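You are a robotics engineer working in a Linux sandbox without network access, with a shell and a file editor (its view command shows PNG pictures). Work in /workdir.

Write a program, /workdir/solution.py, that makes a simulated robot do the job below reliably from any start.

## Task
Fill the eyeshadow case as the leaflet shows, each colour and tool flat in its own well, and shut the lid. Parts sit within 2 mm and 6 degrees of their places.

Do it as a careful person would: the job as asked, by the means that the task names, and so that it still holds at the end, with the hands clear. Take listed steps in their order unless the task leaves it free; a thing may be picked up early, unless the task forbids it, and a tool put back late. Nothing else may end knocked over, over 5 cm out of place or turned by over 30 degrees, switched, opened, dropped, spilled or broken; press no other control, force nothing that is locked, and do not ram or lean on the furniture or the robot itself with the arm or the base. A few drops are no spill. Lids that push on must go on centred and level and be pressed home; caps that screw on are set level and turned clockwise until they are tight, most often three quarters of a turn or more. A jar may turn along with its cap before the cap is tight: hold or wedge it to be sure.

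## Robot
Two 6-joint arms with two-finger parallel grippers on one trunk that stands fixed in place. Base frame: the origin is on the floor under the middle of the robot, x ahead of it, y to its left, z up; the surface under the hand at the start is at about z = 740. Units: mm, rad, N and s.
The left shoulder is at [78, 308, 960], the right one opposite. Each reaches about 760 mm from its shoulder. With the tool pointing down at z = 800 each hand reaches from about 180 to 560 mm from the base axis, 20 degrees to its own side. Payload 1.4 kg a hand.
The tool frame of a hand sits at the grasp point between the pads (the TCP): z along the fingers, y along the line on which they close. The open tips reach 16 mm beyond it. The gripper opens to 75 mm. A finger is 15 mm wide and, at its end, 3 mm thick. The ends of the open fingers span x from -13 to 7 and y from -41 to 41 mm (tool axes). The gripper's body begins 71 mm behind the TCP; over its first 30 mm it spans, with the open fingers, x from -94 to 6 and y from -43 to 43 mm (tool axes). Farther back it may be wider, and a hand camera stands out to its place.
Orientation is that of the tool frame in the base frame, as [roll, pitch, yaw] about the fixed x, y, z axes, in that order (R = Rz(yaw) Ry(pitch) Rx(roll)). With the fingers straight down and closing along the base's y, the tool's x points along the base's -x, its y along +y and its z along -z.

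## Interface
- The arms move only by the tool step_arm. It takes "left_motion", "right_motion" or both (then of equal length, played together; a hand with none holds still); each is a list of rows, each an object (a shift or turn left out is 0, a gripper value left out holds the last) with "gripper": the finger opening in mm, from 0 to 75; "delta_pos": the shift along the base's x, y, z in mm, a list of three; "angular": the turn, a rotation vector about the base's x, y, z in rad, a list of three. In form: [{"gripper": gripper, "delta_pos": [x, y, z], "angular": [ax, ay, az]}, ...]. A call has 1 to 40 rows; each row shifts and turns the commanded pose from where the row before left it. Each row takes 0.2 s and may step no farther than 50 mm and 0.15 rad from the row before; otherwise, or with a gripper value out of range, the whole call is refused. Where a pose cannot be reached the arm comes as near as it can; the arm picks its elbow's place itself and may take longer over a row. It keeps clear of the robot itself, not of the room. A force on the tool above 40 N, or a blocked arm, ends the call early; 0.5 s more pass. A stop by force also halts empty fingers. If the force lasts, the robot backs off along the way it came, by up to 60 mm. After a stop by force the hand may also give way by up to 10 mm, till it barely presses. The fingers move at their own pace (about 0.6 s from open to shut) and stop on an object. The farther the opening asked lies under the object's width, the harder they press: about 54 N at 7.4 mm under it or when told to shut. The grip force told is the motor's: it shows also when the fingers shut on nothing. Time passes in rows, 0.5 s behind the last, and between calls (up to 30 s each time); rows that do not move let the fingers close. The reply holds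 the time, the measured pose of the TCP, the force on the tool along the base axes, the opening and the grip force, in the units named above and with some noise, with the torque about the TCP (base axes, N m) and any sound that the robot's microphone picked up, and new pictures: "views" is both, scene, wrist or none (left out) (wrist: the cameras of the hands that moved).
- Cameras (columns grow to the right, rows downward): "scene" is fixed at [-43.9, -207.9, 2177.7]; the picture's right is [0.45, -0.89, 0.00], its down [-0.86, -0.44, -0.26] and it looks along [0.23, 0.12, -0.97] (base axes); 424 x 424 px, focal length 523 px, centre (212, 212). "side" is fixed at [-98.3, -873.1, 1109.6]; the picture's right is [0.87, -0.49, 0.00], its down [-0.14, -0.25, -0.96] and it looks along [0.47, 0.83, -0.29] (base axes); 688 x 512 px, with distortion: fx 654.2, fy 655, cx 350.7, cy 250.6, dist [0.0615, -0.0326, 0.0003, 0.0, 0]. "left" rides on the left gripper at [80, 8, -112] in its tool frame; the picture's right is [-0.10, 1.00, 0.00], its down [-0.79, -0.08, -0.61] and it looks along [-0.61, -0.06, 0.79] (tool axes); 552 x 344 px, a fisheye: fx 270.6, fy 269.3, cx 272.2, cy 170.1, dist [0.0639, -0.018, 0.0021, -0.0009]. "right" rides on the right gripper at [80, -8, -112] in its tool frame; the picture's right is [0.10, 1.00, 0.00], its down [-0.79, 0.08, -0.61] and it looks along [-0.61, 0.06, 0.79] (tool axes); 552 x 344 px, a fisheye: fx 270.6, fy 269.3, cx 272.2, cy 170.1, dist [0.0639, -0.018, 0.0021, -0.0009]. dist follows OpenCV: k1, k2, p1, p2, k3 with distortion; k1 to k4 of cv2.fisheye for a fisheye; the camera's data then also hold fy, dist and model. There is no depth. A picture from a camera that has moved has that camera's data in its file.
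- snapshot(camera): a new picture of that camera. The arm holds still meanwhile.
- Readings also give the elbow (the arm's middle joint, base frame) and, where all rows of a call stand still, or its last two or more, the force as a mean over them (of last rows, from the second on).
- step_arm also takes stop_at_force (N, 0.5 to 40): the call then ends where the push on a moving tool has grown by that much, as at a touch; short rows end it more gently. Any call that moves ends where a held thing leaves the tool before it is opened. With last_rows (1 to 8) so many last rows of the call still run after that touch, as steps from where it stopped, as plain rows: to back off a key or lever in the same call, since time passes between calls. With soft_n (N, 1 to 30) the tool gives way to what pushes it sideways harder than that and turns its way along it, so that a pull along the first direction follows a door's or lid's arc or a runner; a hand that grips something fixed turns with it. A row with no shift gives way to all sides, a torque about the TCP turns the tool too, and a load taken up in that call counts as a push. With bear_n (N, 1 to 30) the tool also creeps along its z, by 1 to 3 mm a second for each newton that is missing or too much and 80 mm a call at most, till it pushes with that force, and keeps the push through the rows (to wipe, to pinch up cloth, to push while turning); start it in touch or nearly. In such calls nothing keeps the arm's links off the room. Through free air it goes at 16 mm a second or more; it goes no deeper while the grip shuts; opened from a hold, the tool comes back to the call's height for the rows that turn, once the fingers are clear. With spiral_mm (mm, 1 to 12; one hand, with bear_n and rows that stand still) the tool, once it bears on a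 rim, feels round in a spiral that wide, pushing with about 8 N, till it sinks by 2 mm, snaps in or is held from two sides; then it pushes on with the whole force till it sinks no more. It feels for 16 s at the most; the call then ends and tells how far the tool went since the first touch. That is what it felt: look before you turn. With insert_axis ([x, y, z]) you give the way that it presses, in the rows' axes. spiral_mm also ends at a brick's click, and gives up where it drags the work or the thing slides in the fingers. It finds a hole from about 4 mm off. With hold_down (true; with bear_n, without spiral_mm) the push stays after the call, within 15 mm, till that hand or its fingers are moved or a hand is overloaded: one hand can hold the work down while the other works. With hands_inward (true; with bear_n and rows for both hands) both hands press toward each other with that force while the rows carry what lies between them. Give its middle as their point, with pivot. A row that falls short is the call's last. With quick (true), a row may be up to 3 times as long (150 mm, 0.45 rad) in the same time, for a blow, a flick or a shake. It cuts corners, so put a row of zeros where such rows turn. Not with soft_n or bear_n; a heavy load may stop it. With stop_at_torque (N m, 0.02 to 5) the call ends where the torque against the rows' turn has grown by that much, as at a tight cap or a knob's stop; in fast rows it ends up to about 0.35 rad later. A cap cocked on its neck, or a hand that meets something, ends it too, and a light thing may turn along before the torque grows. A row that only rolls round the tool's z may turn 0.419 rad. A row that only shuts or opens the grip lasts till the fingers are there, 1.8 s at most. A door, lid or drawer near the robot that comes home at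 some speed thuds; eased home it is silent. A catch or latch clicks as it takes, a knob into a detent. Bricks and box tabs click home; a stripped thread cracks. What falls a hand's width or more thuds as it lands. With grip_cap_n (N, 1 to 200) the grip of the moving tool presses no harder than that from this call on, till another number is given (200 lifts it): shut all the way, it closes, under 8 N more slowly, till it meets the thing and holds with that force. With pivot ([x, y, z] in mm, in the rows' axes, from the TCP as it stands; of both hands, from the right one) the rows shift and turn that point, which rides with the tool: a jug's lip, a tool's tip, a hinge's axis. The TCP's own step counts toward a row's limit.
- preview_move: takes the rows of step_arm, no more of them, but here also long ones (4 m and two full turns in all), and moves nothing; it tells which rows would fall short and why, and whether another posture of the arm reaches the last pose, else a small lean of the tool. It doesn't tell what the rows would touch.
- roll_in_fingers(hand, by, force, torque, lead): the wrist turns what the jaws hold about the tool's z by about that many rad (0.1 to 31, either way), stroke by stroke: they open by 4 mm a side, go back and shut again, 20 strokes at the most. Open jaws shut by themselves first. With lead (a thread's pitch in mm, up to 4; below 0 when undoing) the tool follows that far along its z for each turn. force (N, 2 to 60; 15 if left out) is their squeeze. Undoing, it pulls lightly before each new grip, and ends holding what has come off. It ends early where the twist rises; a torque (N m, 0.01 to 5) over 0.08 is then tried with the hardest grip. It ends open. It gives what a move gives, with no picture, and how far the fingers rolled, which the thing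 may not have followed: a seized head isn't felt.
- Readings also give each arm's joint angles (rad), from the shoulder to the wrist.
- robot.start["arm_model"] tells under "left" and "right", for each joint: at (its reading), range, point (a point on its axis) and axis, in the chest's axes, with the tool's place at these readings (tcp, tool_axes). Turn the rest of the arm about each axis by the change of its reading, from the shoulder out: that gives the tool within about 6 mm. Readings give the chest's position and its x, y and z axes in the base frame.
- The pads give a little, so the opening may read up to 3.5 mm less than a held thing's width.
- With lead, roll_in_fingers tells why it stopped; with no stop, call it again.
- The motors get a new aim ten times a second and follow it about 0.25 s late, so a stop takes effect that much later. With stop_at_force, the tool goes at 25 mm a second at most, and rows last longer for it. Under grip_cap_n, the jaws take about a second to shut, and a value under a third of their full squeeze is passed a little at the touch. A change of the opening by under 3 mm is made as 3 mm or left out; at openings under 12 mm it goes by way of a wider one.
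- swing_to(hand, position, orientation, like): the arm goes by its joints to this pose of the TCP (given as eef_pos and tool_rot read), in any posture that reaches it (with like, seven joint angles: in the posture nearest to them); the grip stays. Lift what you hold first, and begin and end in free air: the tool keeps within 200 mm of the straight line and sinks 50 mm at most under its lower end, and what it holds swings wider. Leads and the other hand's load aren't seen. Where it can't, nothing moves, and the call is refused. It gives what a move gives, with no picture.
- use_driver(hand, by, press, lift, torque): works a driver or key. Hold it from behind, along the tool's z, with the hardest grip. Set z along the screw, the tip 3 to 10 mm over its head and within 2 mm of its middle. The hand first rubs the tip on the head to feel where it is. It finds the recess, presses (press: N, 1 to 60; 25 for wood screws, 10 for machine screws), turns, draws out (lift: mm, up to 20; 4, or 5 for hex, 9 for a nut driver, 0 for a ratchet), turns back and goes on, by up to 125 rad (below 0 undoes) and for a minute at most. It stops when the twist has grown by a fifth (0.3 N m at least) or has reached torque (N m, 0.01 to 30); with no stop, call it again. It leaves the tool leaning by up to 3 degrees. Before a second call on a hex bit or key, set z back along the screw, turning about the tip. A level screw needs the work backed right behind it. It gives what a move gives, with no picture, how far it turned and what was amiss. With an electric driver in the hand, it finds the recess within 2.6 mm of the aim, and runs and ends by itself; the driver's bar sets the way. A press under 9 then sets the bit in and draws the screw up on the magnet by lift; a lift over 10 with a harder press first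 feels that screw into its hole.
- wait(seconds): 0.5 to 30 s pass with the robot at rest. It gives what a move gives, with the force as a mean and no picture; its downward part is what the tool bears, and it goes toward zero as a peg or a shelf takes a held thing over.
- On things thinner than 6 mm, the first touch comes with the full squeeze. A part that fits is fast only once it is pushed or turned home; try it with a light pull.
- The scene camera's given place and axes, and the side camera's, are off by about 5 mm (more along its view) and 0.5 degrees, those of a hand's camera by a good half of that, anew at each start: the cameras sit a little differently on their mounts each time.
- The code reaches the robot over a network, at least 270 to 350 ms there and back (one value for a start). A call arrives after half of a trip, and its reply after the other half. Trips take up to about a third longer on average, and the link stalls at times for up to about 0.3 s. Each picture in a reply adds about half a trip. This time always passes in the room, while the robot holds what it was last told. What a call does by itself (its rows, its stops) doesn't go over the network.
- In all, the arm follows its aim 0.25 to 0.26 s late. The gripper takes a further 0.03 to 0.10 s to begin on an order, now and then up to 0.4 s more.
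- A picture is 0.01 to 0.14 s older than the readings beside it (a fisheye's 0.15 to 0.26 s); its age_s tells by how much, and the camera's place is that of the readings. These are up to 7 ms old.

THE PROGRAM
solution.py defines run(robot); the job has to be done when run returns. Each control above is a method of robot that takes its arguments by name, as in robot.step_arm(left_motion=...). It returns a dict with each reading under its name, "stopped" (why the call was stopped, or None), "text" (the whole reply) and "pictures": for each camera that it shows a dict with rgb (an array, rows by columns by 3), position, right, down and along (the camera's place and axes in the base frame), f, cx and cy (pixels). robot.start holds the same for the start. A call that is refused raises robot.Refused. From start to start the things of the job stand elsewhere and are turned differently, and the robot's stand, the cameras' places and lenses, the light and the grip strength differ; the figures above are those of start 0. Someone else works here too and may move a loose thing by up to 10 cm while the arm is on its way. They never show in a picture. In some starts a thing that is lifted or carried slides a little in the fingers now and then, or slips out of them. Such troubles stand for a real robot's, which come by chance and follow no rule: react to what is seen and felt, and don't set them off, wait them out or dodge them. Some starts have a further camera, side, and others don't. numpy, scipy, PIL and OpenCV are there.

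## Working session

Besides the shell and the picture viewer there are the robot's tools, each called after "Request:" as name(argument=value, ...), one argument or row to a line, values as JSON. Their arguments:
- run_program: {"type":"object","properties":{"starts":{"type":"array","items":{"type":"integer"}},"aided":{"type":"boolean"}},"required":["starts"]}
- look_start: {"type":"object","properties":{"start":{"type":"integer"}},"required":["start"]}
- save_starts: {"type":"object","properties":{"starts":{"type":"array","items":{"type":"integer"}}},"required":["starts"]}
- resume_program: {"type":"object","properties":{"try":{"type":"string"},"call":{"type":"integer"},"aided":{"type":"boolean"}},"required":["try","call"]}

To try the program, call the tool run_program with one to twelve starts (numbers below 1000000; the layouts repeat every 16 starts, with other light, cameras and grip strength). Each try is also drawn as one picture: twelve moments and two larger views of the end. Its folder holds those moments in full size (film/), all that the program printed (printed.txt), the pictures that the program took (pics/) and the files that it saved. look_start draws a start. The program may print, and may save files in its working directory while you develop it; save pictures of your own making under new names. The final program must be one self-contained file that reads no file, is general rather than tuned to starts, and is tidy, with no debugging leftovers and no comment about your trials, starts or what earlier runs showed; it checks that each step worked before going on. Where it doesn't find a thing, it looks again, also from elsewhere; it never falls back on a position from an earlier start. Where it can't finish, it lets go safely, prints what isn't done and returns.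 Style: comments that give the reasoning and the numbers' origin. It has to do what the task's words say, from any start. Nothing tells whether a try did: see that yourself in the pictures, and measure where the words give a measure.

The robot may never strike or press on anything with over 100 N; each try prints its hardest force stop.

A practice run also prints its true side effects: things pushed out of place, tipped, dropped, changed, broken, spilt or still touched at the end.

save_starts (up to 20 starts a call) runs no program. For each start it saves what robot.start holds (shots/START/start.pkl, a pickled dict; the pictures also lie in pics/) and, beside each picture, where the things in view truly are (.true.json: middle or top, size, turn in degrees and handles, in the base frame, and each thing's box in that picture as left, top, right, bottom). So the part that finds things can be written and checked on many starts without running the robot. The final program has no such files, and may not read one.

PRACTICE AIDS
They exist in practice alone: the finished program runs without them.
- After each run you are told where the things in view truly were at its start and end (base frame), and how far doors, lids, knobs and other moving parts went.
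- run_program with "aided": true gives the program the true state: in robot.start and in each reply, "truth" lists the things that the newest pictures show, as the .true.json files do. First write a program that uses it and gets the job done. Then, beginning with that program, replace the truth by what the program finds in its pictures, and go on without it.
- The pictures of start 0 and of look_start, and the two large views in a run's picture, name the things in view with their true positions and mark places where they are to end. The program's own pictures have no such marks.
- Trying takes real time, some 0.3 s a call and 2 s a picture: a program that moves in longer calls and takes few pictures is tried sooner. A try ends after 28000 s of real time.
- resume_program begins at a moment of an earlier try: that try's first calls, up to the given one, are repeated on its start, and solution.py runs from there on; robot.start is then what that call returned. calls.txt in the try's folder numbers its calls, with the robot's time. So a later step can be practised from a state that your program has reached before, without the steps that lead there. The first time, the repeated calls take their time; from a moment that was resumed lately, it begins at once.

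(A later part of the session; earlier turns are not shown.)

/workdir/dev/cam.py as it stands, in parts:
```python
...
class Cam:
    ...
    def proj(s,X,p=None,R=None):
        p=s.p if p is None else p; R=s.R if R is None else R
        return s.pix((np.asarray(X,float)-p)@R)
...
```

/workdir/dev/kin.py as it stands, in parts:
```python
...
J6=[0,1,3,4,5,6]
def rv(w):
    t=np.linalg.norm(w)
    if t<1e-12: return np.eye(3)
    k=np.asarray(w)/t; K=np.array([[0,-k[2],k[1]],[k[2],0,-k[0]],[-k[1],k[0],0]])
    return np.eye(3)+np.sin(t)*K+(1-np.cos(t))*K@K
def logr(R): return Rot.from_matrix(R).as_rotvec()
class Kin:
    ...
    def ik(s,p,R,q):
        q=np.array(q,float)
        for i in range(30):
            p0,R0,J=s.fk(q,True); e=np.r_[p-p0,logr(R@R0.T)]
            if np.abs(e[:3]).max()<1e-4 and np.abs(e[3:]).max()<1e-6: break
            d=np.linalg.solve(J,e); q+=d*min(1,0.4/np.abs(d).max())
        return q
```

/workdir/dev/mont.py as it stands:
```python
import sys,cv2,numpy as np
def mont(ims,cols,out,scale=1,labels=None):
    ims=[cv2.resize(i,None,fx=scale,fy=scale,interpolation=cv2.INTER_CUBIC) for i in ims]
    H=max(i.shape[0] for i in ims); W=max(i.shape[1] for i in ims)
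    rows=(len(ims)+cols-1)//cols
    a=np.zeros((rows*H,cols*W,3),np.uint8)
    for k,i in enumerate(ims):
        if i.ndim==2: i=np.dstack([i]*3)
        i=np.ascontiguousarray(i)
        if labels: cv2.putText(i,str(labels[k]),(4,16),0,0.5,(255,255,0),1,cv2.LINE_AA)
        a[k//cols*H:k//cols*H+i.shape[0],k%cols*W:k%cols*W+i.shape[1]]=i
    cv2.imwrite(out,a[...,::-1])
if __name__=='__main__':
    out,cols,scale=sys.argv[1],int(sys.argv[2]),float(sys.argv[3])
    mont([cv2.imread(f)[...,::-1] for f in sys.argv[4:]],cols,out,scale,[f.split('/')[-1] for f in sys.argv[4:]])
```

```bash
cd /workdir; sed -n 1,12p runs/003_start0/printed.txt | cut -c1-900; cd dev; python3 -c "
from cam import *
from kin import *
np.set_printoptions(suppress=True,linewidth=200,precision=1)
L=pickle.load(open('../runs/003_start0/log.pkl','rb'))
S=L[0]; K={h:Kin(S['arm_model'][h],np.array(S['chest position'])) for h in ('left','right')}
for i,r in enumerate(L[:96]):
    h='right' if i<83 else 'left'
    if i==0 or 38<i<55: continue
    q0=np.array(r[h+'_joint angles'])[J6]
    p=np.array(r[h+'_eef_pos']); R=Rot.from_euler('xyz',r[h+'_tool_rot']).as_matrix()
    q=K[h].ik(p,R,q0); qc=K[h].ik(*r['cmd'][h],q0)
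    print(i,r['tag'],r['cmd'][h][0],p-r['cmd'][h][0],'dq mrad',(q-qc)*1e3, 'chk',np.abs(q-q0).max().round(4))
"
```

```text
1 go right t 1.9 pos [ 395.6 -123.3  901.9] err [-4.4 -3.3  1.9] [-0.3  0.3  0.2] F [-5.6, -3.9, -1.5] w 75.0 0.0 None
2 go right t 3.6 pos [ 402.6 -119.   807.1] err [2.6 1.  7.1] [ 0.1 -0.6 -0.1] F [0.5, -0.1, 1.6] w 30.3 0.1 None
every row is in reach
{'stopped': None, 'text': "right hand would fall short: row 1 (row 1: the arm can't take that pose from this posture; short by 286.0 mm and 0.0 rad; no clear posture reaches the last pose from here)", 'right hand would fall short': "row 1 (row 1: the arm can't take that pose from this posture; short by 286.0 mm and 0.0 rad; no clear posture reaches the last pose from here)", 'pictures': {}}
3 wait right t 7.2 pos [ 402.3 -119.2  806.9] err [2.3 0.8 6.9] [ 0.1 -0.5 -0.1] F [-0.7, -0.2, 1.2] w 30.3 0.1 None
4 wait right t 10.0 pos [ 402.1 -119.2  806.7] err [2.1 0.8 6.7] [ 0.1 -0.5 -0.1] F [-0.3, -0.5, 0.9] w 30.3 0.0 None
5 wait right t 12.9 pos [ 402.1 -119.4  806.6] err [2.1 0.6 6.6] [ 0.1 -0.4 -0.1] F [-0.2, 0.9, 1.3] w 30.3 0.1 None
6 go right t 13.9 pos [ 402.  -119.4  806.5] err [2.  0.6 6.5] [ 0.1 -0.4 -0.1] F [-0.5, -0.3, 2.6] w 30.3 0.0 None
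7 ax0 right t 15.1 pos [ 400.7 -119.9  803.9] err [-1.3  0.1  3.9] [-0.1  0.  -0. ] F [-5.2, -2.6, 0.2] w 30.3 0.0 None
8 ax0 right t 16.1 pos [ 403.4 -119.4  803.3] err [-0.6  0.6  3.3] [-0.1 -0.2 -0.1] F [-4.4, -2.3, 1.3] w 30.3 0.0 None
9 ax0 right t 17.1 pos [ 406.3 -118.1  803.9] err [0.3 1.9 3.9] [ 0.1 -0.5 -0.2] F [-3.8, -1.7, 0.4] w 30.3 0.0 None
10 ax0 right t 18.2 pos [ 409.1 -117.6  803.5] err [1.1 2.4 3.5] [ 0.2 -0.7 -0.2] F [-4.6, -1.5, 1.7] w 30.3 0.0 None
1 go [ 400. -120.  900.] [-4.4 -3.3  1.9] dq mrad [ -1.3 -15.5  18.5   4.8   2.6  -4.9] chk 0.0015
2 go [ 400. -120.  800.] [2.6 1.  7.1] dq mrad [  0.7 -12.5 -11.2  13.    3.3   2.2] chk 0.0024
3 wait [ 400. -120.  800.] [2.3 0.8 6.9] dq mrad [  0.2 -11.7 -11.3  14.2   2.4   1.8] chk 0.0013
4 wait [ 400. -120.  800.] [2.1 0.8 6.7] dq mrad [  0.4 -12.   -9.8  13.    2.4   2. ] chk 0.0024
5 wait [ 400. -120.  800.] [2.1 0.6 6.6] dq mrad [ -0.4 -10.5 -11.8  15.3   1.5   1.2] chk 0.0007
6 go [ 400. -120.  800.] [2.  0.6 6.5] dq mrad [ -0.3 -10.6 -11.1  14.7   1.5   1.3] chk 0.0007
7 ax0 [ 402. -120.  800.] [-1.3  0.1  3.9] dq mrad [  2.  -10.3   1.2   9.8   1.4   2.4] chk 0.0012
8 ax0 [ 404. -120.  800.] [-0.6  0.6  3.3] dq mrad [ 2.9 -9.7  2.1  4.7  3.1  4.5] chk 0.0025
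9 ax0 [ 406. -120.  800.] [0.3 1.9 3.9] dq mrad [  4.1 -10.5   0.3   2.3   2.    7.7] chk 0.0009
10 ax0 [ 408. -120.  800.] [1.1 2.4 3.5] dq mrad [  4.4 -10.6   1.6  -3.3   1.8   7.9] chk 0.0025
11 ax0 [ 409. -120.  800.] [0.6 2.3 4.2] dq mrad [  4.6 -13.6   3.9  -2.7   1.8   8.2] chk 0.0041
12 ax0 [ 410. -120.  800.] [0.7 2.9 3.8] dq mrad [  5.8 -11.7   2.2  -2.9   1.8   9.3] chk 0.0023
13 ax0 [ 411. -120.  800.] [-0.2  2.8  3.1] dq mrad [  6.4 -13.6   8.8  -7.6   1.8  10. ] chk 0.0013
14 ax0 [ 412. -120.  800.] [0.3 3.3 3.2] dq mrad [  7.  -11.4   4.4  -5.4   1.8  10.5] chk 0.0026
15 ax0 [ 410. -120.  800.] [2.7 3.6 3.4] dq mrad [ 5.3 -7.5 -4.2 -5.1  1.7  8.8] chk 0.0015
16 ax0 [ 408. -120.  800.] [3.8 3.6 2.9] dq mrad [  4.6  -0.6 -14.2   0.6   2.7   8.1] chk 0.0009
17 ax0 [ 406. -120.  800.] [2.4 1.5 0.9] dq mrad [  1.7   5.4 -14.6   6.2   3.1   5.3] chk 0.0009
18 ax0 [ 404. -120.  800.] [ 0.1  0.1 -1.3] dq mrad [  0.6  12.6 -15.2  13.6   2.1   4.2] chk 0.0018
19 ax0 [ 403. -120.  800.] [ 0.3  0.3 -1.7] dq mrad [  1.   14.4 -16.6  13.2   2.2   2.6] chk 0.0016
20 ax0 [ 402. -120.  800.] [-2.  -0.9 -3.4] dq mrad [  0.7  17.3 -12.5  16.    1.9   2.2] chk 0.0014
21 ax0 [ 401. -120.  800.] [-2.3 -1.6 -5.1] dq mrad [ -0.3  21.7 -12.1  14.8   2.5   1.2] chk 0.0014
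22 ax0 [ 400. -120.  800.] [-2.3 -1.5 -5.1] dq mrad [ -0.5  23.3 -14.5  17.    0.8  -1.3] chk 0.0015
23 ax1 [ 400. -118.  800.] [-2.8 -3.2 -5.1] dq mrad [ -3.3  21.6 -11.   17.8   1.7  -3.9] chk 0.0029
24 ax1 [ 400. -116.  800.] [-3.1 -3.9 -5.3] dq mrad [-4.4 17.9 -4.  12.2  1.6 -6.1] chk 0.0015
25 ax1 [ 400. -114.  800.] [-4.2 -4.9 -5.2] dq mrad [-5.  14.   2.8 10.6  2.  -8.7] chk 0.0019
26 ax1 [ 400. -112.  800.] [-4.5 -4.8 -5. ] dq mrad [-4.3 12.   5.4  9.2  2.3 -8. ] chk 0.0018
27 ax1 [ 400. -111.  800.] [-3.8 -3.7 -4.2] dq mrad [-2.5 10.5  3.6  8.5  3.  -4.2] chk 0.0019
28 ax1 [ 400. -110.  800.] [-3.7 -4.6 -4.1] dq mrad [-5.1  7.6  8.1  5.1  1.6 -6.7] chk 0.0011
29 ax1 [ 400. -109.  800.] [-1.9 -3.7 -2.8] dq mrad [-4.7  6.6  3.   5.   2.4 -6.3] chk 0.0016
30 ax1 [ 400. -108.  800.] [-2.4 -3.5 -2.9] dq mrad [-3.7  5.4  5.4  3.7  2.4 -5.4] chk 0.0016
31 ax1 [ 400. -110.  800.] [-1.7 -1.8 -2.7] dq mrad [-1.3  7.6  0.3  4.   1.5 -2.9] chk 0.0011
32 ax1 [ 400. -112.  800.] [-1.4 -0.5 -2.4] dq mrad [ 0.9  9.9 -5.2  7.2  1.5  1.3] chk 0.001
33 ax1 [ 400. -114.  800.] [-0.9  0.7 -2.6] dq mrad [  3.   14.9 -13.1  11.5   2.    4.6] chk 0.002
34 ax1 [ 400. -116.  800.] [-2.3  1.2 -3.5] dq mrad [ 5.2 15.5 -9.6 10.5  1.6  8.7] chk 0.0022
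35 ax1 [ 400. -117.  800.] [-1.6  1.2 -3.7] dq mrad [  4.5  18.1 -13.4  11.6   1.6   8. ] chk 0.001
36 ax1 [ 400. -118.  800.] [-3.2  0.6 -4.4] dq mrad [  5.2  18.9 -10.6  14.3   3.   10.7] chk 0.0017
37 ax1 [ 400. -119.  800.] [-4.8  1.  -4.8] dq mrad [ 7.7 19.3 -8.6 16.4  3.  13.2] chk 0.0024
38 ax1 [ 400. -120.  800.] [-4.8  1.  -5.2] dq mrad [ 7.7 20.  -8.1 15.1  3.1 13.2] chk 0.0019
55 pre [ 410. -120.  800.] [-0.9  1.   3.1] dq mrad [  3.  -14.8  11.7  -5.2   1.    6.6] chk 0.0012
56 dither [ 410. -120.  800.] [0.3 0.5 0.9] dq mrad [ 1.3 -0.2 -3.8  3.7  1.9  2.9] chk 0.0024
57 pre [ 400. -110.  800.] [-0.9 -3.3 -3.5] dq mrad [-5.3 13.3 -5.7  8.8  1.6 -6. ] chk 0.0014
58 dither [ 400. -110.  800.] [-2.6 -1.9 -4.4] dq mrad [-0.6 11.7  1.2  3.5  1.5 -1.3] chk 0.0029
59 pre [ 400. -120.  810.] [ 1.   2.5 -7.3] dq mrad [  4.9  23.3  -8.8 -10.2   2.    6.5] chk 0.0021
60 dither [ 400. -120.  810.] [-2.4 -0.4 -4.1] dq mrad [ 2.1  9.4  3.3 -0.8  1.7  3.6] chk 0.0017
61 pre [ 390. -120.  800.] [-1.3 -2.9 -4.8] dq mrad [ -4.   22.5 -14.1  16.    2.3  -4.6] chk 0.0013
62 dither [ 390. -120.  800.] [-4.1 -2.7 -5.3] dq mrad [-0.4 10.4  8.8 -0.2  2.6 -2. ] chk 0.0008
63 pre [ 400. -130.  800.] [0.5 2.8 1.2] dq mrad [ 6.3 -4.8  1.5 -5.5  2.3  7.9] chk 0.0009
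64 dither [ 400. -130.  800.] [-0.3  0.3 -0.2] dq mrad [ 2.1  1.  -0.8  1.3  3.3  3.7] chk 0.0014
65 pre [ 400. -120.  800.] [2.7 0.4 4.3] dq mrad [ -0.6 -11.3  -1.4  -1.5   2.7  -2.3] chk 0.002
66 dither [ 400. -120.  800.] [-1.6 -0.3 -0.5] dq mrad [2.  1.5 0.6 4.9 2.9 3.6] chk 0.004
67 go [ 400. -120.  880.] [-2.1 -0.7 -7.7] dq mrad [ 1.3 14.5 10.1 -8.2  1.8  1.8] chk 0.0016
68 cal [403.9 -81.3 846.2] [-0.4 -2.6 -5.7] dq mrad [ -4.   21.6 -11.6  13.2   5.4  10.8] chk 0.0012
69 cal [395.  -49.5 867.8] [ 0.2 -1.3  3.7] dq mrad [ -4.2 -19.3  17.1 -10.8  -4.4  -4.9] chk 0.0023
70 cal [405.4 -43.4 814.3] [-1.9 -3.8 -6.1] dq mrad [ -7.7  14.4  -1.1   6.5 -10.4 -12.4] chk 0.0025
71 cal [422.3 -53.4 868.7] [0.  1.1 3.4] dq mrad [  3.4 -14.4  10.5 -10.4   5.6   8. ] chk 0.0021
72 cal [369.5 -94.8 818.6] [-0.8  2.5 -3.1] dq mrad [  3.   23.6 -24.1  18.2  -5.2  13.3] chk 0.0032
73 cal [381.2 -70.6 837.4] [-2.4 -0.6 -5.3] dq mrad [-0.6 18.6 -8.7 12.7 -8.4 -5.8] chk 0.0022
74 cal [409.  -99.  866.6] [-0.7  0.3  0.9] dq mrad [  2.4 -14.   18.8 -17.8   3.3   3.3] chk 0.0013
75 cal [ 415.8 -199.2  850. ] [-2.1  0.9 -3.2] dq mrad [  0.8  17.2 -13.9  19.9  -6.4   2.5] chk 0.0026
76 cal [ 385.2 -144.5  844.2] [ 0.7 -0.2  1.9] dq mrad [ -1.4 -13.   10.7 -10.7  -1.2  -3.4] chk 0.0015
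77 cal [ 376.7 -181.   849.2] [-3.6  1.5 -4.4] dq mrad [ 4.7 15.2 -1.8  6.5 -8.6 -8.3] chk 0.0005
78 cal [ 372.7 -190.1  849.4] [-2.9  1.6 -3. ] dq mrad [ 4.2 13.1 -5.6 10.2 -9.  -9.7] chk 0.0013
79 cal [ 425.7 -192.5  860.3] [-0.1 -0.1  1.4] dq mrad [  2.6 -17.2  19.2 -17.5   6.7   1.5] chk 0.0018
80 cal [ 438.1 -101.1  854.4] [-2.6  0.2  1.6] dq mrad [  0.2 -22.6  31.  -20.6  -8.7  -4.3] chk 0.0007
81 cal [ 383.7 -188.6  829.1] [-2.6 -1.4 -3.8] dq mrad [ 0.7 10.2  1.   4.8  4.6  0.7] chk 0.0017
82 go [ 330. -450.  900.] [2.6 2.8 0.1] dq mrad [  5.   -6.7   6.  -11.4  -9.5  12.6] chk 0.0023
83 go [330. 200. 900.] [-6.5  3.1 -0.3] dq mrad [ 2.1 -9.2 15.8 11.2  9.7  0.5] chk 0.0012
84 cal [395.3 -33.5 841.4] [-2.4  6.   1.9] dq mrad [ -6.3 -23.3  32.4  -5.8  -2.8   5.6] chk 0.0018
85 cal [375.5   6.7 817.9] [-4.5 -0.3 -4.1] dq mrad [ 4.2 13.  -6.3 14.  -9.3 -3.1] chk 0.0022
86 cal [396.9 -58.  859.7] [3.1 2.2 4.2] dq mrad [ -4.2 -14.8  11.1  -7.2  10.3   2.2] chk 0.0061
87 cal [408.8  36.2 824.9] [-6.4 -1.1 -6.5] dq mrad [ 8.9 10.9  8.3  0.4 -6.2 -2.7] chk 0.0019
88 cal [367.8  35.3 836.8] [ 0.6  1.5 -5.7] dq mrad [-5.9 20.9 -9.6  4.2 -7.  -8.7] chk 0.0017
89 cal [415.1 -20.3 862.9] [4.1 0.5 1.4] dq mrad [ -9.2  -8.1   8.6 -16.2  -6.6   3.4] chk 0.0044
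90 cal [408.   -9.9 867.4] [ 0.6  1.9 -8. ] dq mrad [ -6.6  22.9  -8.9   4.  -10.5 -10.6] chk 0.0044
91 cal [351.5 -29.8 849.6] [ 2.4  4.5 -7.6] dq mrad [-7.5 15.9  3.8 -5.   9.6  1.5] chk 0.002
92 cal [360.8 -30.2 844.2] [ 0.9 -0.2  2.1] dq mrad [ -5.3 -14.2  16.2 -17.7 -13.5  -9.6] chk 0.0013
93 cal [402.2 -16.9 863.8] [-3.   3.7 -2.7] dq mrad [ 0.9 -8.1 24.3 -7.   5.5  1.1] chk 0.0017
94 cal [414.5  10.4 816. ] [-1.  -3.5  1.7] dq mrad [ 4.1 -4.8  1.1 -5.1 -9.1 -4.5] chk 0.0027
95 cal [362.   26.8 819.7] [ 0.1  2.5 -6.1] dq mrad [ -4.7  22.2 -10.9  10.5   1.4   7.4] chk 0.0016
```

```bash
cd /workdir/dev; cat > caseba.py <<'E'
from cam import *
from kin import *
from mont import mont
from scipy import ndimage as ndi
from scipy.optimize import least_squares
np.set_printoptions(suppress=True,linewidth=200,precision=2)
M0=dict(L=266.,W=162.,H=8.,d=4.,r=14.25,x1=11.5,x2=-32.,xr=55.,ra=50.5,rb=29.5,xs=-66.5,sa=72.,sb=11.,ds=4.,dr=4.)
def model(M):
    # rows: point, inward(dark side) normal, depth, kind
    P=[];N=[];D=[];K=[]
    def add(p,n,d,k): P.append([*p,0]);N.append([*n,0]);D.append(d);K.append(k)
    def rect(cx,cy,a,b,d,k,step,mar,sg=1):
        for t in np.linspace(-a/2+mar,a/2-mar,NN[k][0]):
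            add((cx+b/2,cy+t),(-sg,0),d,k); add((cx-b/2,cy+t),(sg,0),d,k)
        for t in np.linspace(-b/2+mar,b/2-mar,NN[k][1]):
            add((cx+t,cy+a/2),(0,-sg),d,k); add((cx+t,cy-a/2),(0,sg),d,k)
    NN={0:(60,36),2:(12,6),3:(16,2)}
    rect(0,0,M['L'],M['W'],M['H'],0,4,10,-1)
    for x in (M['x1'],M['x2']):
        for j in range(6):
            for a in np.arange(24)*np.pi/12: add((x+M['r']*np.cos(a),(j-2.5)*250/6+M['r']*np.sin(a)),(-np.cos(a),-np.sin(a)),M['d'],1)
    for j in range(4): rect(M['xr'],(j-1.5)*62.5,M['ra'],M['rb'],M['dr'],2,4,3)
    for j in range(3): rect(M['xs'],(j-1)*250/3,M['sa'],M['sb'],M['ds'],3,4,3)
    return map(np.array,(P,N,D,K))
def edges(M,p,sel=None):
    P,N,D,K=model(M)
    see=((p-P)*N).sum(1)>0
    low=P-np.outer(D,[0,0,1])
    # type: outer silhouette; rim; floor
    X=np.vstack([np.where(see[:,None],low,P),P,low]); NN=np.vstack([N,N,N]); n=len(P)
    sign=np.r_[np.ones(n),-np.ones(n),np.ones(n)]
    ok=np.r_[K==0,(K>0)&see,(K>0)&see]
    return X,NN,sign,ok,np.r_[K,K,K],np.vstack([P,P,P]),np.vstack([low,low,low])
def measure(c,M,p,R,reach,mask,only_outer=False):
    X,N,sg,ok,K,P,low=edges(M,p)
    uv=c.proj(X,p,R); T=np.cross(N,[0,0,1.]); t=c.proj(X+T*0.1,p,R)-uv; t/=np.linalg.norm(t,axis=1)[:,None]
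    n=np.c_[t[:,1],-t[:,0]]; n*=np.sign(((c.proj(X+N*0.1,p,R)-uv)*n).sum(1))[:,None]
    wid=np.abs(((c.proj(low,p,R)-c.proj(P,p,R))*n).sum(1))
    ok&=(K==0)|(wid>2.8)
    if only_outer: ok&=K==0
    ok&=(uv[:,0]>4)&(uv[:,0]<547)&(uv[:,1]>4)&(uv[:,1]<339)
    ok&=ndi.map_coordinates(mask,uv.T[::-1],order=0)==0
    idx=np.nonzero(ok)[0]; uv,n,t,sg=uv[idx],n[idx],t[idx],sg[idx]
    s=np.arange(-reach-1,reach+1.01,0.25)
    g=c.rgb.astype('f4').mean(2)
    Q=uv[:,None,None]+n[:,None,None]*s[None,:,None,None]+t[:,None,None]*np.array([-1.5,-.5,.5,1.5])[None,None,:,None]
    pr=ndi.map_coordinates(g,[Q[...,1],Q[...,0]],order=3,mode='nearest').mean(2)
    d=ndi.gaussian_filter1d(pr,2.0,axis=1,order=1)*4*sg[:,None]
    k=d[:,4:-4].argmax(1)+4; r=np.arange(len(k)); a,b,cc=d[r,k-1],d[r,k],d[r,k+1]
    off=s[k]+0.25*0.5*(a-cc)/np.minimum(a-2*b+cc,-1e-6)
    good=(k>4)&(k<len(s)-5)&(b>np.where(K[idx]==0,6,1.2))
    return idx[good],(uv+n*off[:,None])[good],n[good],b[good]
def gmask(h):
    m=np.zeros((344,552),'u1'); dx=0 if h=='right' else -1
    cv2.fillPoly(m,[np.array([[236,128],[250,128],[246,205],[287,205],[287,128],[303,128],[390,240],[410,344],[115,344],[130,250]])+[dx,0]],1); return m
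def fitpose(c,M,p,R,mask,sched=((14,1),(8,1),(4,1),(2.5,0),(1.5,0),(1.5,0))):
    for reach,oo in sched:
        idx,m,n,b=measure(c,M,p,R,reach,mask,oo); X=edges(M,p)[0][idx]
        f=lambda v:np.r_[((c.proj(X,p+v[:3],rv(v[3:])@R)-m)*n).sum(1),v[:3]/30,v[3:]*5]
        o=least_squares(f,np.zeros(6),loss='soft_l1',f_scale=0.3,x_scale=[1,1,1,.01,.01,.01]); p=p+o.x[:3]; R=rv(o.x[3:])@R
    return p,R,idx,m,n,o.fun[:-6]
if __name__=='__main__':
    L=pickle.load(open('../runs/003_start0/log.pkl','rb'))
    V=[];ims=[]
    for i,r in enumerate(L):
        if r['tag'] in('start',) or i>95: continue
        for h,pic in r['pictures'].items():
            c=Cam(pic); mask=gmask(h); p=c.p-[386,-118,760]; R=c.R
            # coarse search on dark blob
            g=cv2.GaussianBlur(c.rgb.astype('f4').mean(2),(0,0),3)
            def cost(v):
                X,N,sg,ok,K,P,low=edges(M0,p); X=X[ok&(K==0)]; N=N[ok&(K==0)]
                a=c.proj(X+N*5,p+v[:3],rv([0,0,v[3]])@R); bb=c.proj(X-N*5,p+v[:3],rv([0,0,v[3]])@R)
                w=(ndi.map_coordinates(mask,a.T[::-1],order=0,cval=1)==0)&(ndi.map_coordinates(mask,bb.T[::-1],order=0,cval=1)==0)
                return -((ndi.map_coordinates(g,a.T[::-1],order=1)-ndi.map_coordinates(g,bb.T[::-1],order=1))*w).sum()
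            if i in (2,84):
                best=min(((cost(np.array([a,b,0,y])),a,b,y) for a in range(-24,25,4) for b in range(-24,25,4) for y in (-.06,-.03,0,.03,.06))); print(best); v0=np.array([best[1],best[2],0,best[3]])
                p=p+v0[:3]; R=rv([0,0,v0[3]])@R
            else: p=p+dp; R=dR@R
            p,R,idx,m,n,res=fitpose(c,M0,p,R,mask)
            dp=p-(c.p-[386,-118,760]); dR=R@c.R.T
            print(i,h,len(idx),np.median(np.abs(res)).round(2),dp,np.degrees(logr(dR)))
            V.append([i,h,c,p,R,mask])
    M=dict(M0); keys=list(M)
    U=[v for v in V if L[v[0]]['tag']=='cal']+V[:2]
    for it in range(3):
        ms=[measure(v[2],M,v[3],v[4],1.5,v[5]) for v in U]
        def f(x):
            Mx={k:M[k]+x[j] for j,k in enumerate(keys)}; out=[]
            P,N,D,K=model(Mx); low=P-np.outer(D,[0,0,1])
            for j,(v,(idx,m,n,b)) in enumerate(zip(U,ms)):
                see=((v[3]-P)*N).sum(1)>0; X=np.vstack([np.where(see[:,None],low,P),P,low])[idx]
                w=x[len(keys)+6*j:][:6]; out.append(((v[2].proj(X,v[3]+w[:3],rv(w[3:]*.01)@v[4])-m)*n).sum(1))
            return np.concatenate(out)
        o=least_squares(f,np.zeros(len(keys)+6*len(U)),loss='soft_l1',f_scale=0.2,max_nfev=8)
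        M={k:M[k]+o.x[j] for j,k in enumerate(keys)}
        for j,v in enumerate(U): w=o.x[len(keys)+6*j:][:6]; v[3]=v[3]+w[:3]; v[4]=rv(w[3:]*.01)@v[4]
        print({k:round(float(v),2) for k,v in M.items()},np.median(np.abs(o.fun)))
    out=[]
    for v in V:
        p,R,idx,m,n,res=fitpose(v[2],M,v[3],v[4],v[5],((2,0),(1.5,0))); out.append((v[0],v[1],p,R))
        if v[0] in (2,70,85,91):
            im=cv2.resize(np.clip(v[2].rgb*1.8,0,255).astype('u1'),None,fx=3,fy=3,interpolation=cv2.INTER_CUBIC)[:700,200:1500].copy()
            for q,e in zip(m,res): cv2.circle(im,tuple(np.round(q*3+1-[200,0]).astype(int).tolist()),1,(0,255,0) if abs(e)<0.3 else (255,0,0),-1)
            ims.append(im)
    mont(ims[:2],1,'../v/a.png'); pickle.dump((M,out),open('ba.pkl','wb'))
E
time python3 caseba.py
```

```text
(np.float32(-6268.6333), -8, -4, 0.03)
2 right 230 0.32 [  0.02 -16.6    3.88] [1.93 1.55 2.89]
6 right 244 0.33 [ -0.48 -16.33   1.62] [1.87 1.57 2.92]
10 right 240 0.28 [ -0.67 -16.11   1.54] [2.   1.48 2.95]
14 right 237 0.28 [ -0.92 -15.41   0.95] [1.96 1.42 2.97]
18 right 193 0.33 [ -0.59 -22.75  -0.44] [3.52 1.55 3.05]
22 right 235 0.37 [ -0.42 -15.87   1.16] [1.83 1.79 2.9 ]
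26 right 197 0.24 [ -0.39 -26.56  -1.12] [4.09 1.77 2.74]
30 right 197 0.23 [  0.14 -26.8   -0.8 ] [4.1  1.72 2.79]
34 right 196 0.21 [ -1.26 -24.88  -0.71] [4.04 1.85 2.99]
38 right 199 0.24 [ -1.09 -24.98  -0.94] [4.07 1.82 2.98]
42 right 193 0.22 [ -0.94 -24.68  -1.87] [4.16 1.59 3.04]
46 right 193 0.22 [ -0.98 -25.38  -1.94] [4.25 1.55 2.99]
50 right 194 0.24 [ -1.45 -25.34  -1.12] [4.16 1.78 3.03]
54 right 198 0.23 [ -1.18 -25.74  -0.92] [4.17 1.73 2.98]
56 right 231 0.26 [ -0.39 -15.61   1.11] [1.89 1.64 3.02]
58 right 196 0.24 [ -0.12 -26.49  -0.92] [4.06 1.79 2.83]
60 right 195 0.25 [ -0.97 -25.72  -1.54] [4.21 1.63 2.98]
62 right 250 0.33 [ -0.31 -15.38   0.82] [1.76 1.63 2.84]
64 right 262 0.37 [ -0.96 -16.25   0.91] [2.09 1.37 3.13]
66 right 196 0.28 [ -1.14 -25.11  -1.57] [4.16 1.48 3.05]
68 right 224 0.3 [ -2.31 -19.24  -2.47] [1.34 0.72 3.51]
69 right 102 0.07 [  2.38 -17.72  -0.21] [1.54 2.02 2.93]
70 right 402 0.3 [ -4.75 -19.81  -0.14] [0.27 2.31 3.58]
71 right 72 0.07 [ 6.49 -3.25 -0.29] [-1.25  2.55  4.25]
72 right 216 0.25 [  0.66 -14.84  -3.39] [1.29 1.47 2.68]
73 right 343 0.3 [ -1.03 -18.66  -2.69] [0.48 0.94 4.2 ]
74 right 101 0.06 [ -0.38 -18.62   0.67] [0.95 1.38 3.61]
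75 right 264 0.17 [ -1.08 -12.97  -0.01] [0.8  1.09 3.81]
76 right 124 0.07 [-0.18 -9.98  1.94] [1.14 1.97 2.45]
77 right 248 0.32 [ -7.39 -11.64   1.09] [1.29 1.07 3.27]
78 right 315 0.28 [ -7.63 -12.13   1.09] [1.12 1.52 3.17]
79 right 103 0.09 [ -1.32 -16.25   1.66] [3.04 0.85 2.81]
80 right 135 0.11 [ -3.04 -18.07   3.36] [1.84 2.9  2.71]
81 right 416 0.37 [ -3.59 -12.63  -0.63] [0.49 0.9  3.47]
(np.float32(-5747.2783), -8, -12, 0.03)
84 left 141 0.1 [-15.41 -14.27   0.83] [ 1.11 -2.1   2.14]
85 left 414 0.36 [-12.97 -18.62  -2.89] [ 0.85 -1.96  1.94]
86 left 67 0.4 [-32.34  -5.98   7.65] [ 1.6  -4.16  4.87]
87 left 183 0.23 [-11.48   3.3  -11.39] [-1.8  -1.33  1.7 ]
88 left 358 0.28 [-12.13 -18.35  -4.1 ] [ 1.14 -2.53  2.25]
89 left 155 0.24 [-14.94 -19.94  -3.08] [ 1.29 -2.91  2.02]
90 left 235 0.27 [-15.12 -19.47  -4.15] [ 0.85 -3.32  1.97]
91 left 188 0.1 [-15.72 -16.74  -2.1 ] [ 1.23 -2.62  2.48]
92 left 284 0.2 [-14.01 -18.69  -4.74] [ 0.73 -2.69  2.1 ]
93 left 177 0.15 [-17.09 -18.3   -2.03] [ 0.84 -2.66  1.94]
94 left 285 0.38 [-11.74 -19.38  -7.38] [ 0.7  -3.2   1.76]
95 left 420 0.37 [-11.6  -17.36  -2.36] [ 0.47 -2.15  2.41]
{'L': 266.4, 'W': 159.36, 'H': 6.02, 'd': 3.33, 'r': 13.63, 'x1': 11.6, 'x2': -31.05, 'xr': 54.31, 'ra': 49.71, 'rb': 28.48, 'xs': -63.57, 'sa': 72.56, 'sb': 6.64, 'ds': 3.28, 'dr': 3.29} 0.09163697303718508
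{'L': 266.41, 'W': 159.29, 'H': 5.98, 'd': 3.24, 'r': 13.54, 'x1': 11.62, 'x2': -30.99, 'xr': 54.19, 'ra': 49.52, 'rb': 28.4, 'xs': -63.14, 'sa': 72.45, 'sb': 5.82, 'ds': 3.21, 'dr': 3.23} 0.0744734242569357
{'L': 266.36, 'W': 159.22, 'H': 6.34, 'd': 3.24, 'r': 13.53, 'x1': 11.56, 'x2': -31.05, 'xr': 53.78, 'ra': 49.67, 'rb': 29.11, 'xs': -63.27, 'sa': 72.52, 'sb': 5.82, 'ds': 3.17, 'dr': 3.23} 0.07151451403262399
real	0m40.513s
user	0m44.027s
sys	0m0.747s
```

View /workdir/v/a.png

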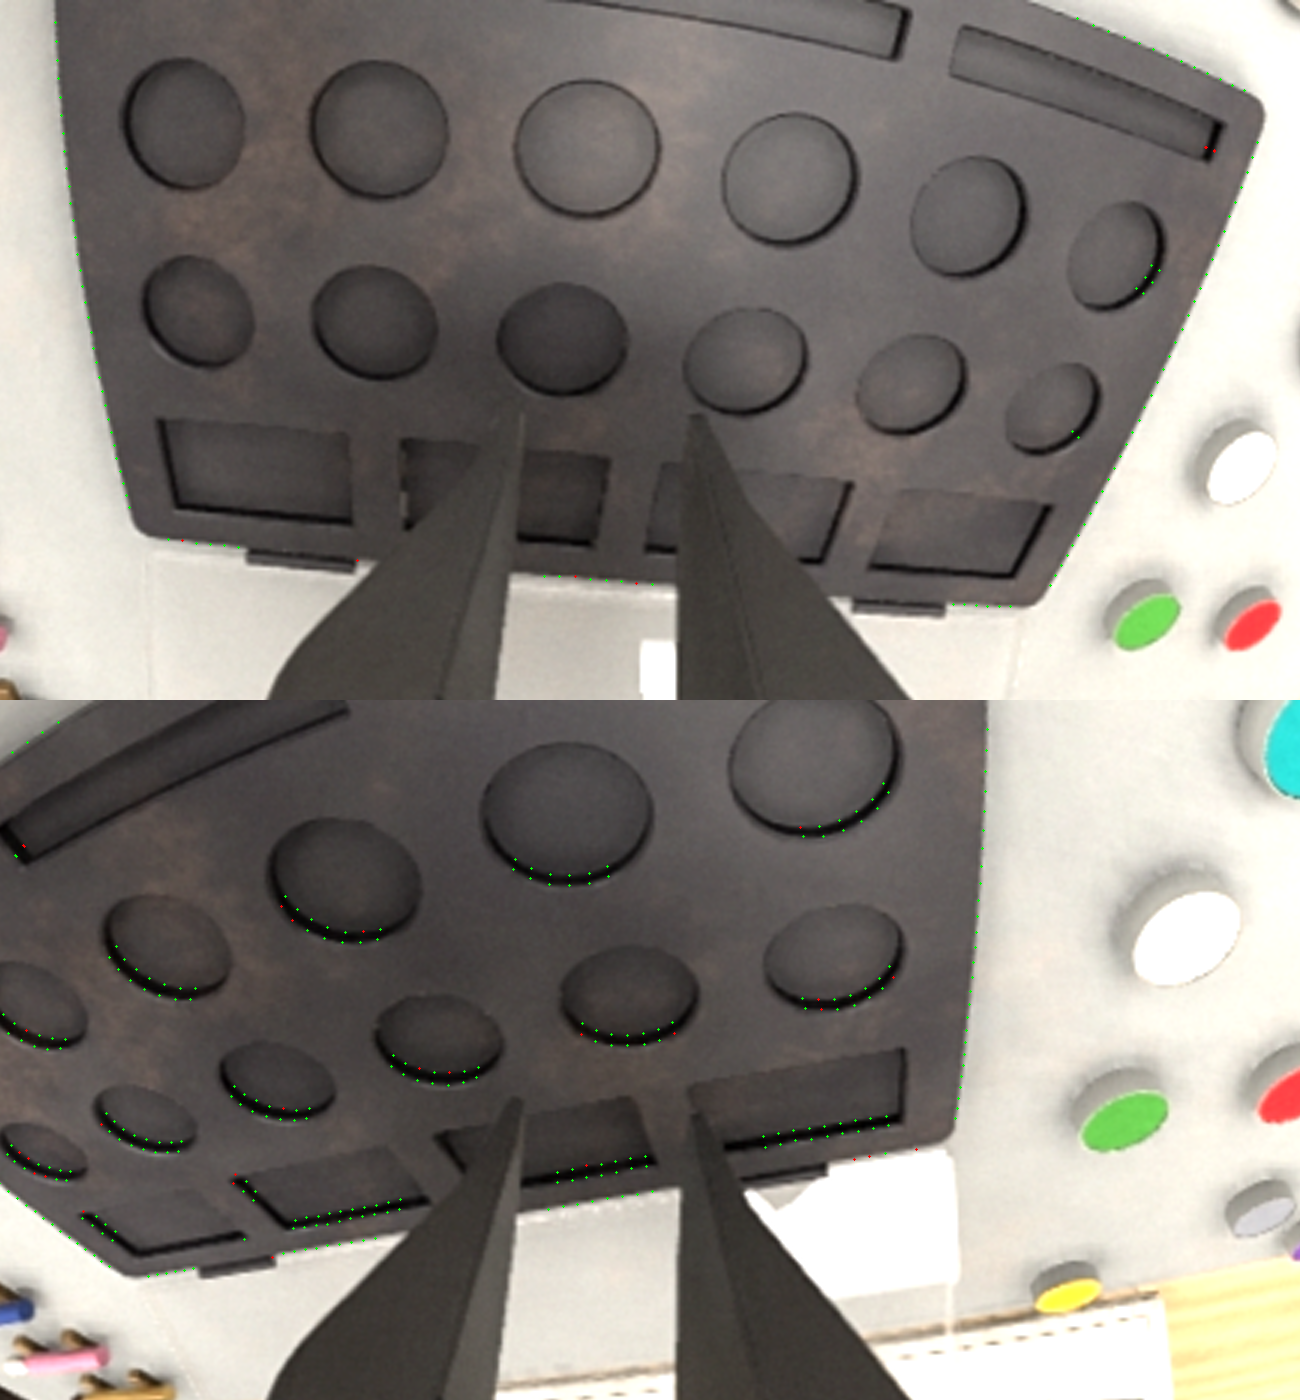

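```bash
cd /workdir/dev; python3 -c "import matplotlib; print(matplotlib.__version__)"; cat > prof.py <<'E'
from caseba import *
M,out=pickle.load(open('ba.pkl','rb'))
L=pickle.load(open('../runs/003_start0/log.pkl','rb'))
M=dict(M,r=14.0,d=3.0)
rows=[]
s=np.arange(-5,8.01,0.5)
for i,h,p,R in out:
    if i not in (70,85,95,81,88,73,78): continue
    c=Cam(L[i]['pictures'][h]); g=c.rgb.astype('f4').mean(2)
    P,N,D,K=model(M); P,N=P[K==1],N[K==1]; low=P-[0,0,3]
    uv=c.proj(P,p,R); T=np.cross(N,[0,0,1.]); t=c.proj(P+T*0.1,p,R)-uv; t/=np.linalg.norm(t,axis=1)[:,None]
    n=np.c_[t[:,1],-t[:,0]]; sc=((c.proj(P+N*0.1,p,R)-uv)*n).sum(1)*10; n*=np.sign(sc)[:,None]
    wid=((c.proj(low,p,R)-uv)*n).sum(1)
    ok=(uv[:,0]>14)&(uv[:,0]<537)&(uv[:,1]>14)&(uv[:,1]<125)&(abs(sc)>1.4)
    Q=uv[:,None]+n[:,None]*s[None,:,None]
    pr=ndi.map_coordinates(g,[Q[...,1],Q[...,0]],order=3); pr/=pr[:,:3].mean(1)[:,None]
    for w,a,k in zip(wid[ok],pr[ok],abs(sc[ok])): rows.append(np.r_[w,k,a])
rows=np.array(rows); print('     ',s)
for w in np.arange(-4,5,1):
    m=abs(rows[:,0]-w)<0.5
    if m.sum()>2: print(w,m.sum(),rows[m,1].mean().round(2),np.round(rows[m,2:].mean(0)*100).astype(int))
E
python3 prof.py
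```

```text
      [-5.  -4.5 -4.  -3.5 -3.  -2.5 -2.  -1.5 -1.  -0.5  0.   0.5  1.   1.5  2.   2.5  3.   3.5  4.   4.5  5.   5.5  6.   6.5  7.   7.5  8. ]
-3 25 1.49 [100 100 100 100 101 101 101 101 101  98  92  85  81  79  80  81  82  83  83  84  84  84  85  86  87  88  88]
-2 50 1.58 [100 100 100 100 100 100 100 100  97  89  80  73  70  71  72  73  74  74  75  76  77  79  80  81  82  83  84]
-1 53 1.58 [100 100 100 100 100 100 100  98  92  82  72  66  64  66  68  69  70  71  73  74  75  76  77  78  80  81  82]
0 50 1.59 [100 100 100 100 101 101  99  95  87  77  67  60  58  60  64  67  68  69  70  71  73  74  75  77  79  80  82]
1 38 1.6 [100 100 100 101 101 101  99  93  84  74  61  48  39  38  46  56  63  67  68  69  70  71  73  75  76  78  80]
2 39 1.57 [100 100 100 101 101 100  96  91  84  76  64  48  32  22  22  31  44  56  64  68  69  69  70  71  73  75  77]
3 18 1.58 [100 100 100 100 100  99  97  95  94  90  79  59  37  22  15  15  21  33  49  63  72  75  75  76  77  78  80]Traceback (most recent call last):
  File "<string>", line 1, in <module>
    import matplotlib; print(matplotlib.__version__)
    ^^^^^^^^^^^^^^^^^
ModuleNotFoundError: No module named 'matplotlib'
/workdir/dev/prof.py:16: RuntimeWarning: divide by zero encountered in divide
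  pr=ndi.map_coordinates(g,[Q[...,1],Q[...,0]],order=3); pr/=pr[:,:3].mean(1)[:,None]
/workdir/dev/prof.py:16: RuntimeWarning: invalid value encountered in divide
  pr=ndi.map_coordinates(g,[Q[...,1],Q[...,0]],order=3); pr/=pr[:,:3].mean(1)[:,None]
```

```bash
cd /workdir/dev; python3 - <<'E'
import re
s=open('caseba.py').read()
s=s.replace("M0=dict(L=266.,W=162.,H=8.,d=4.,r=14.25,x1=11.5,x2=-32.,xr=55.,ra=50.5,rb=29.5,xs=-66.5,sa=72.,sb=11.,ds=4.,dr=4.)","M0=dict(L=266.4,W=159.4,H=6.,d=3.,r=14.1,x1=11.5,x2=-31.,xr=54.,ra=50.2,rb=29.2,xs=-65.5,sa=72.,sb=10.5,ds=3.,dr=3.,rf=0.,ch=0.)")
s=s.replace("ok=np.r_[K==0,(K>0)&see,(K>0)&see]","ok=np.r_[K==0,(K>0),(K>0)&see]")
s=s.replace("    ok&=(K==0)|(wid>2.8)\n","    near=((p-P)*N).sum(1)<0\n    ok&=(K==0)|(wid>2.2)|(near&(wid>1.0))\n")
s=s.replace("X=np.vstack([np.where(see[:,None],low,P),P,low]); NN","X=np.vstack([np.where(see[:,None],low,P),P+N*(see*M['rf'])[:,None],low+N*M['ch']]); NN")
s=s.replace("X=np.vstack([np.where(see[:,None],low,P),P,low])[idx]","X=np.vstack([np.where(see[:,None],low,P),P+N*(see*Mx['rf'])[:,None],low+N*Mx['ch']])[idx]")
s=s.replace("(b>np.where(K[idx]==0,6,1.2))","(b>np.where(K[idx]==0,6,0.9))")
s=s.replace("sched=((14,1),(8,1),(4,1),(2.5,0),(1.5,0),(1.5,0))","sched=((14,1),(8,1),(5,0),(3,0),(2.5,0),(1.5,0),(1.5,0))")
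s=s.replace("            else: p=p+dp; R=dR@R\n","            else: p=p+np.array([-1,-16,0] if h=='right' else [-14,-18,-3]); R=rv(np.radians([1.3,1.4,3.1] if h=='right' else [1,-2.5,2.1]))@R\n")
s=s.replace("print(i,h,len(idx),np.median(np.abs(res)).round(2),dp,np.degrees(logr(dR)))","")
s=s.replace("out.append((v[0],v[1],p,R))","out.append((v[0],v[1],p,R)); print(v[0],v[1],len(idx),np.median(np.abs(res)).round(2),p-(v[2].p-[386,-118,760]),np.degrees(logr(R@v[2].R.T)))")
s=s.replace("for it in range(3):","for it in range(4):")
open('caseba.py','w').write(s)
E
time python3 caseba.py
```

```text
(np.float32(-6332.3145), -8, -4, 0.03)
(np.float32(-5552.4844), -12, -16, 0.06)
{'L': 265.39, 'W': 158.4, 'H': 7.74, 'd': 3.81, 'r': 14.22, 'x1': 11.8, 'x2': -30.87, 'xr': 54.39, 'ra': 50.07, 'rb': 29.37, 'xs': -65.09, 'sa': 72.95, 'sb': 11.05, 'ds': 3.57, 'dr': 3.62, 'rf': 1.05, 'ch': 0.61} 0.12461074217824353
{'L': 265.46, 'W': 158.4, 'H': 7.51, 'd': 3.74, 'r': 14.21, 'x1': 11.78, 'x2': -30.84, 'xr': 54.37, 'ra': 50.28, 'rb': 29.28, 'xs': -65.03, 'sa': 73.08, 'sb': 11.04, 'ds': 3.56, 'dr': 3.54, 'rf': 0.84, 'ch': 0.65} 0.1310097372670848
{'L': 265.44, 'W': 158.4, 'H': 7.53, 'd': 3.75, 'r': 14.21, 'x1': 11.78, 'x2': -30.85, 'xr': 54.38, 'ra': 50.26, 'rb': 29.28, 'xs': -65.03, 'sa': 73.2, 'sb': 11.06, 'ds': 3.62, 'dr': 3.55, 'rf': 0.86, 'ch': 0.64} 0.1302007162073482
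{'L': 265.45, 'W': 158.4, 'H': 7.53, 'd': 3.75, 'r': 14.21, 'x1': 11.78, 'x2': -30.85, 'xr': 54.38, 'ra': 50.26, 'rb': 29.28, 'xs': -65.03, 'sa': 73.25, 'sb': 11.05, 'ds': 3.63, 'dr': 3.54, 'rf': 0.85, 'ch': 0.63} 0.13015739304423427
2 right 445 0.14 [  1.12 -17.58   3.43] [2.2  1.88 2.72]
6 right 462 0.14 [  0.83 -17.5    1.06] [2.18 1.88 2.72]
10 right 463 0.15 [  0.09 -16.95   1.15] [2.22 1.75 2.87]
14 right 454 0.16 [ -0.11 -16.47   0.55] [2.23 1.72 2.91]
18 right 475 0.15 [  0.9  -16.71   0.55] [2.25 1.93 2.78]
22 right 478 0.14 [  0.92 -17.57   0.34] [2.3  1.98 2.61]
26 right 457 0.14 [  1.28 -18.14   0.25] [2.28 1.97 2.58]
30 right 450 0.14 [  1.47 -18.13   0.27] [2.26 1.85 2.6 ]
34 right 458 0.16 [  0.19 -16.43   0.36] [2.23 1.98 2.85]
38 right 458 0.14 [  0.52 -16.47   0.42] [2.26 2.02 2.8 ]
42 right 465 0.15 [  0.49 -16.13  -0.44] [2.34 1.78 2.83]
46 right 459 0.15 [  0.72 -16.32  -0.3 ] [2.33 1.8  2.8 ]
50 right 459 0.15 [  0.22 -16.24   0.53] [2.22 2.03 2.81]
54 right 465 0.16 [  0.48 -16.73   0.73] [2.24 1.97 2.8 ]
56 right 472 0.16 [  0.51 -16.89   0.54] [2.23 1.89 2.83]
58 right 456 0.14 [  1.22 -17.89   0.16] [2.23 1.92 2.63]
60 right 464 0.14 [  0.63 -16.61   0.07] [2.27 1.86 2.79]
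62 right 475 0.15 [  1.32 -17.38  -0.05] [2.3  1.81 2.61]
64 right 489 0.14 [  0.65 -16.86   0.45] [2.32 1.77 2.8 ]
66 right 474 0.16 [  0.44 -16.51   0.03] [2.32 1.7  2.87]
68 right 398 0.14 [  1.88 -17.81  -1.77] [1.11 1.92 3.07]
69 right 239 0.13 [  2.41 -18.1   -0.23] [1.63 2.27 2.81]
70 right 636 0.14 [ -2.93 -18.81  -0.37] [0.07 2.77 3.35]
71 right 183 0.16 [  2.83 -15.25  -5.43] [1.46 1.5  3.36]
72 right 340 0.12 [  3.43 -14.62  -6.15] [1.66 1.94 2.75]
73 right 529 0.13 [  1.59 -17.46  -2.29] [0.35 1.65 3.81]
74 right 325 0.09 [  1.84 -16.01  -3.74] [1.19 1.57 3.68]
75 right 532 0.12 [  0.92 -13.85  -3.71] [1.45 1.31 3.74]
76 right 329 0.1 [  2.48 -16.63  -0.66] [2.55 2.22 2.45]
77 right 535 0.11 [ -1.43 -14.36   1.16] [1.9  2.24 3.4 ]
78 right 573 0.11 [ -4.18 -14.19   1.3 ] [1.5  2.25 3.53]
79 right 214 0.17 [  0.15 -14.42   2.44] [2.72 1.53 2.8 ]
80 right 344 0.13 [ -3.07 -16.7    2.5 ] [1.54 3.17 2.65]
81 right 691 0.13 [ -0.15 -13.74  -1.71] [0.92 1.47 3.58]
84 left 354 0.13 [-12.77 -13.73  -3.26] [ 0.48 -1.6   2.23]
85 left 692 0.14 [ -9.7  -17.81  -5.53] [ 0.3  -1.65  1.8 ]
86 left 294 0.16 [-13.09 -13.47  -2.35] [ 0.97 -1.99  2.14]
87 left 587 0.14 [-10.65 -17.91  -5.02] [ 0.57 -1.69  1.71]
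88 left 686 0.15 [ -7.43 -16.9   -6.36] [ 0.57 -1.88  1.99]
89 left 432 0.13 [-10.03 -17.05  -6.45] [ 0.46 -2.    2.02]
90 left 526 0.12 [ -8.64 -17.61  -5.71] [ 0.33 -2.07  1.78]
91 left 341 0.12 [-11.75 -15.96  -4.9 ] [ 0.74 -2.05  2.41]
92 left 555 0.13 [ -9.55 -16.39  -6.75] [ 0.1  -2.08  1.93]
93 left 478 0.12 [-12.79 -17.28  -5.08] [ 0.26 -1.88  1.95]
94 left 461 0.17 [ -8.76 -18.09  -7.73] [ 0.4  -2.43  1.49]
95 left 699 0.16 [ -8.19 -17.03  -5.46] [-0.05 -1.98  2.22]
real	0m50.234s
user	0m55.286s
sys	0m0.916s
```

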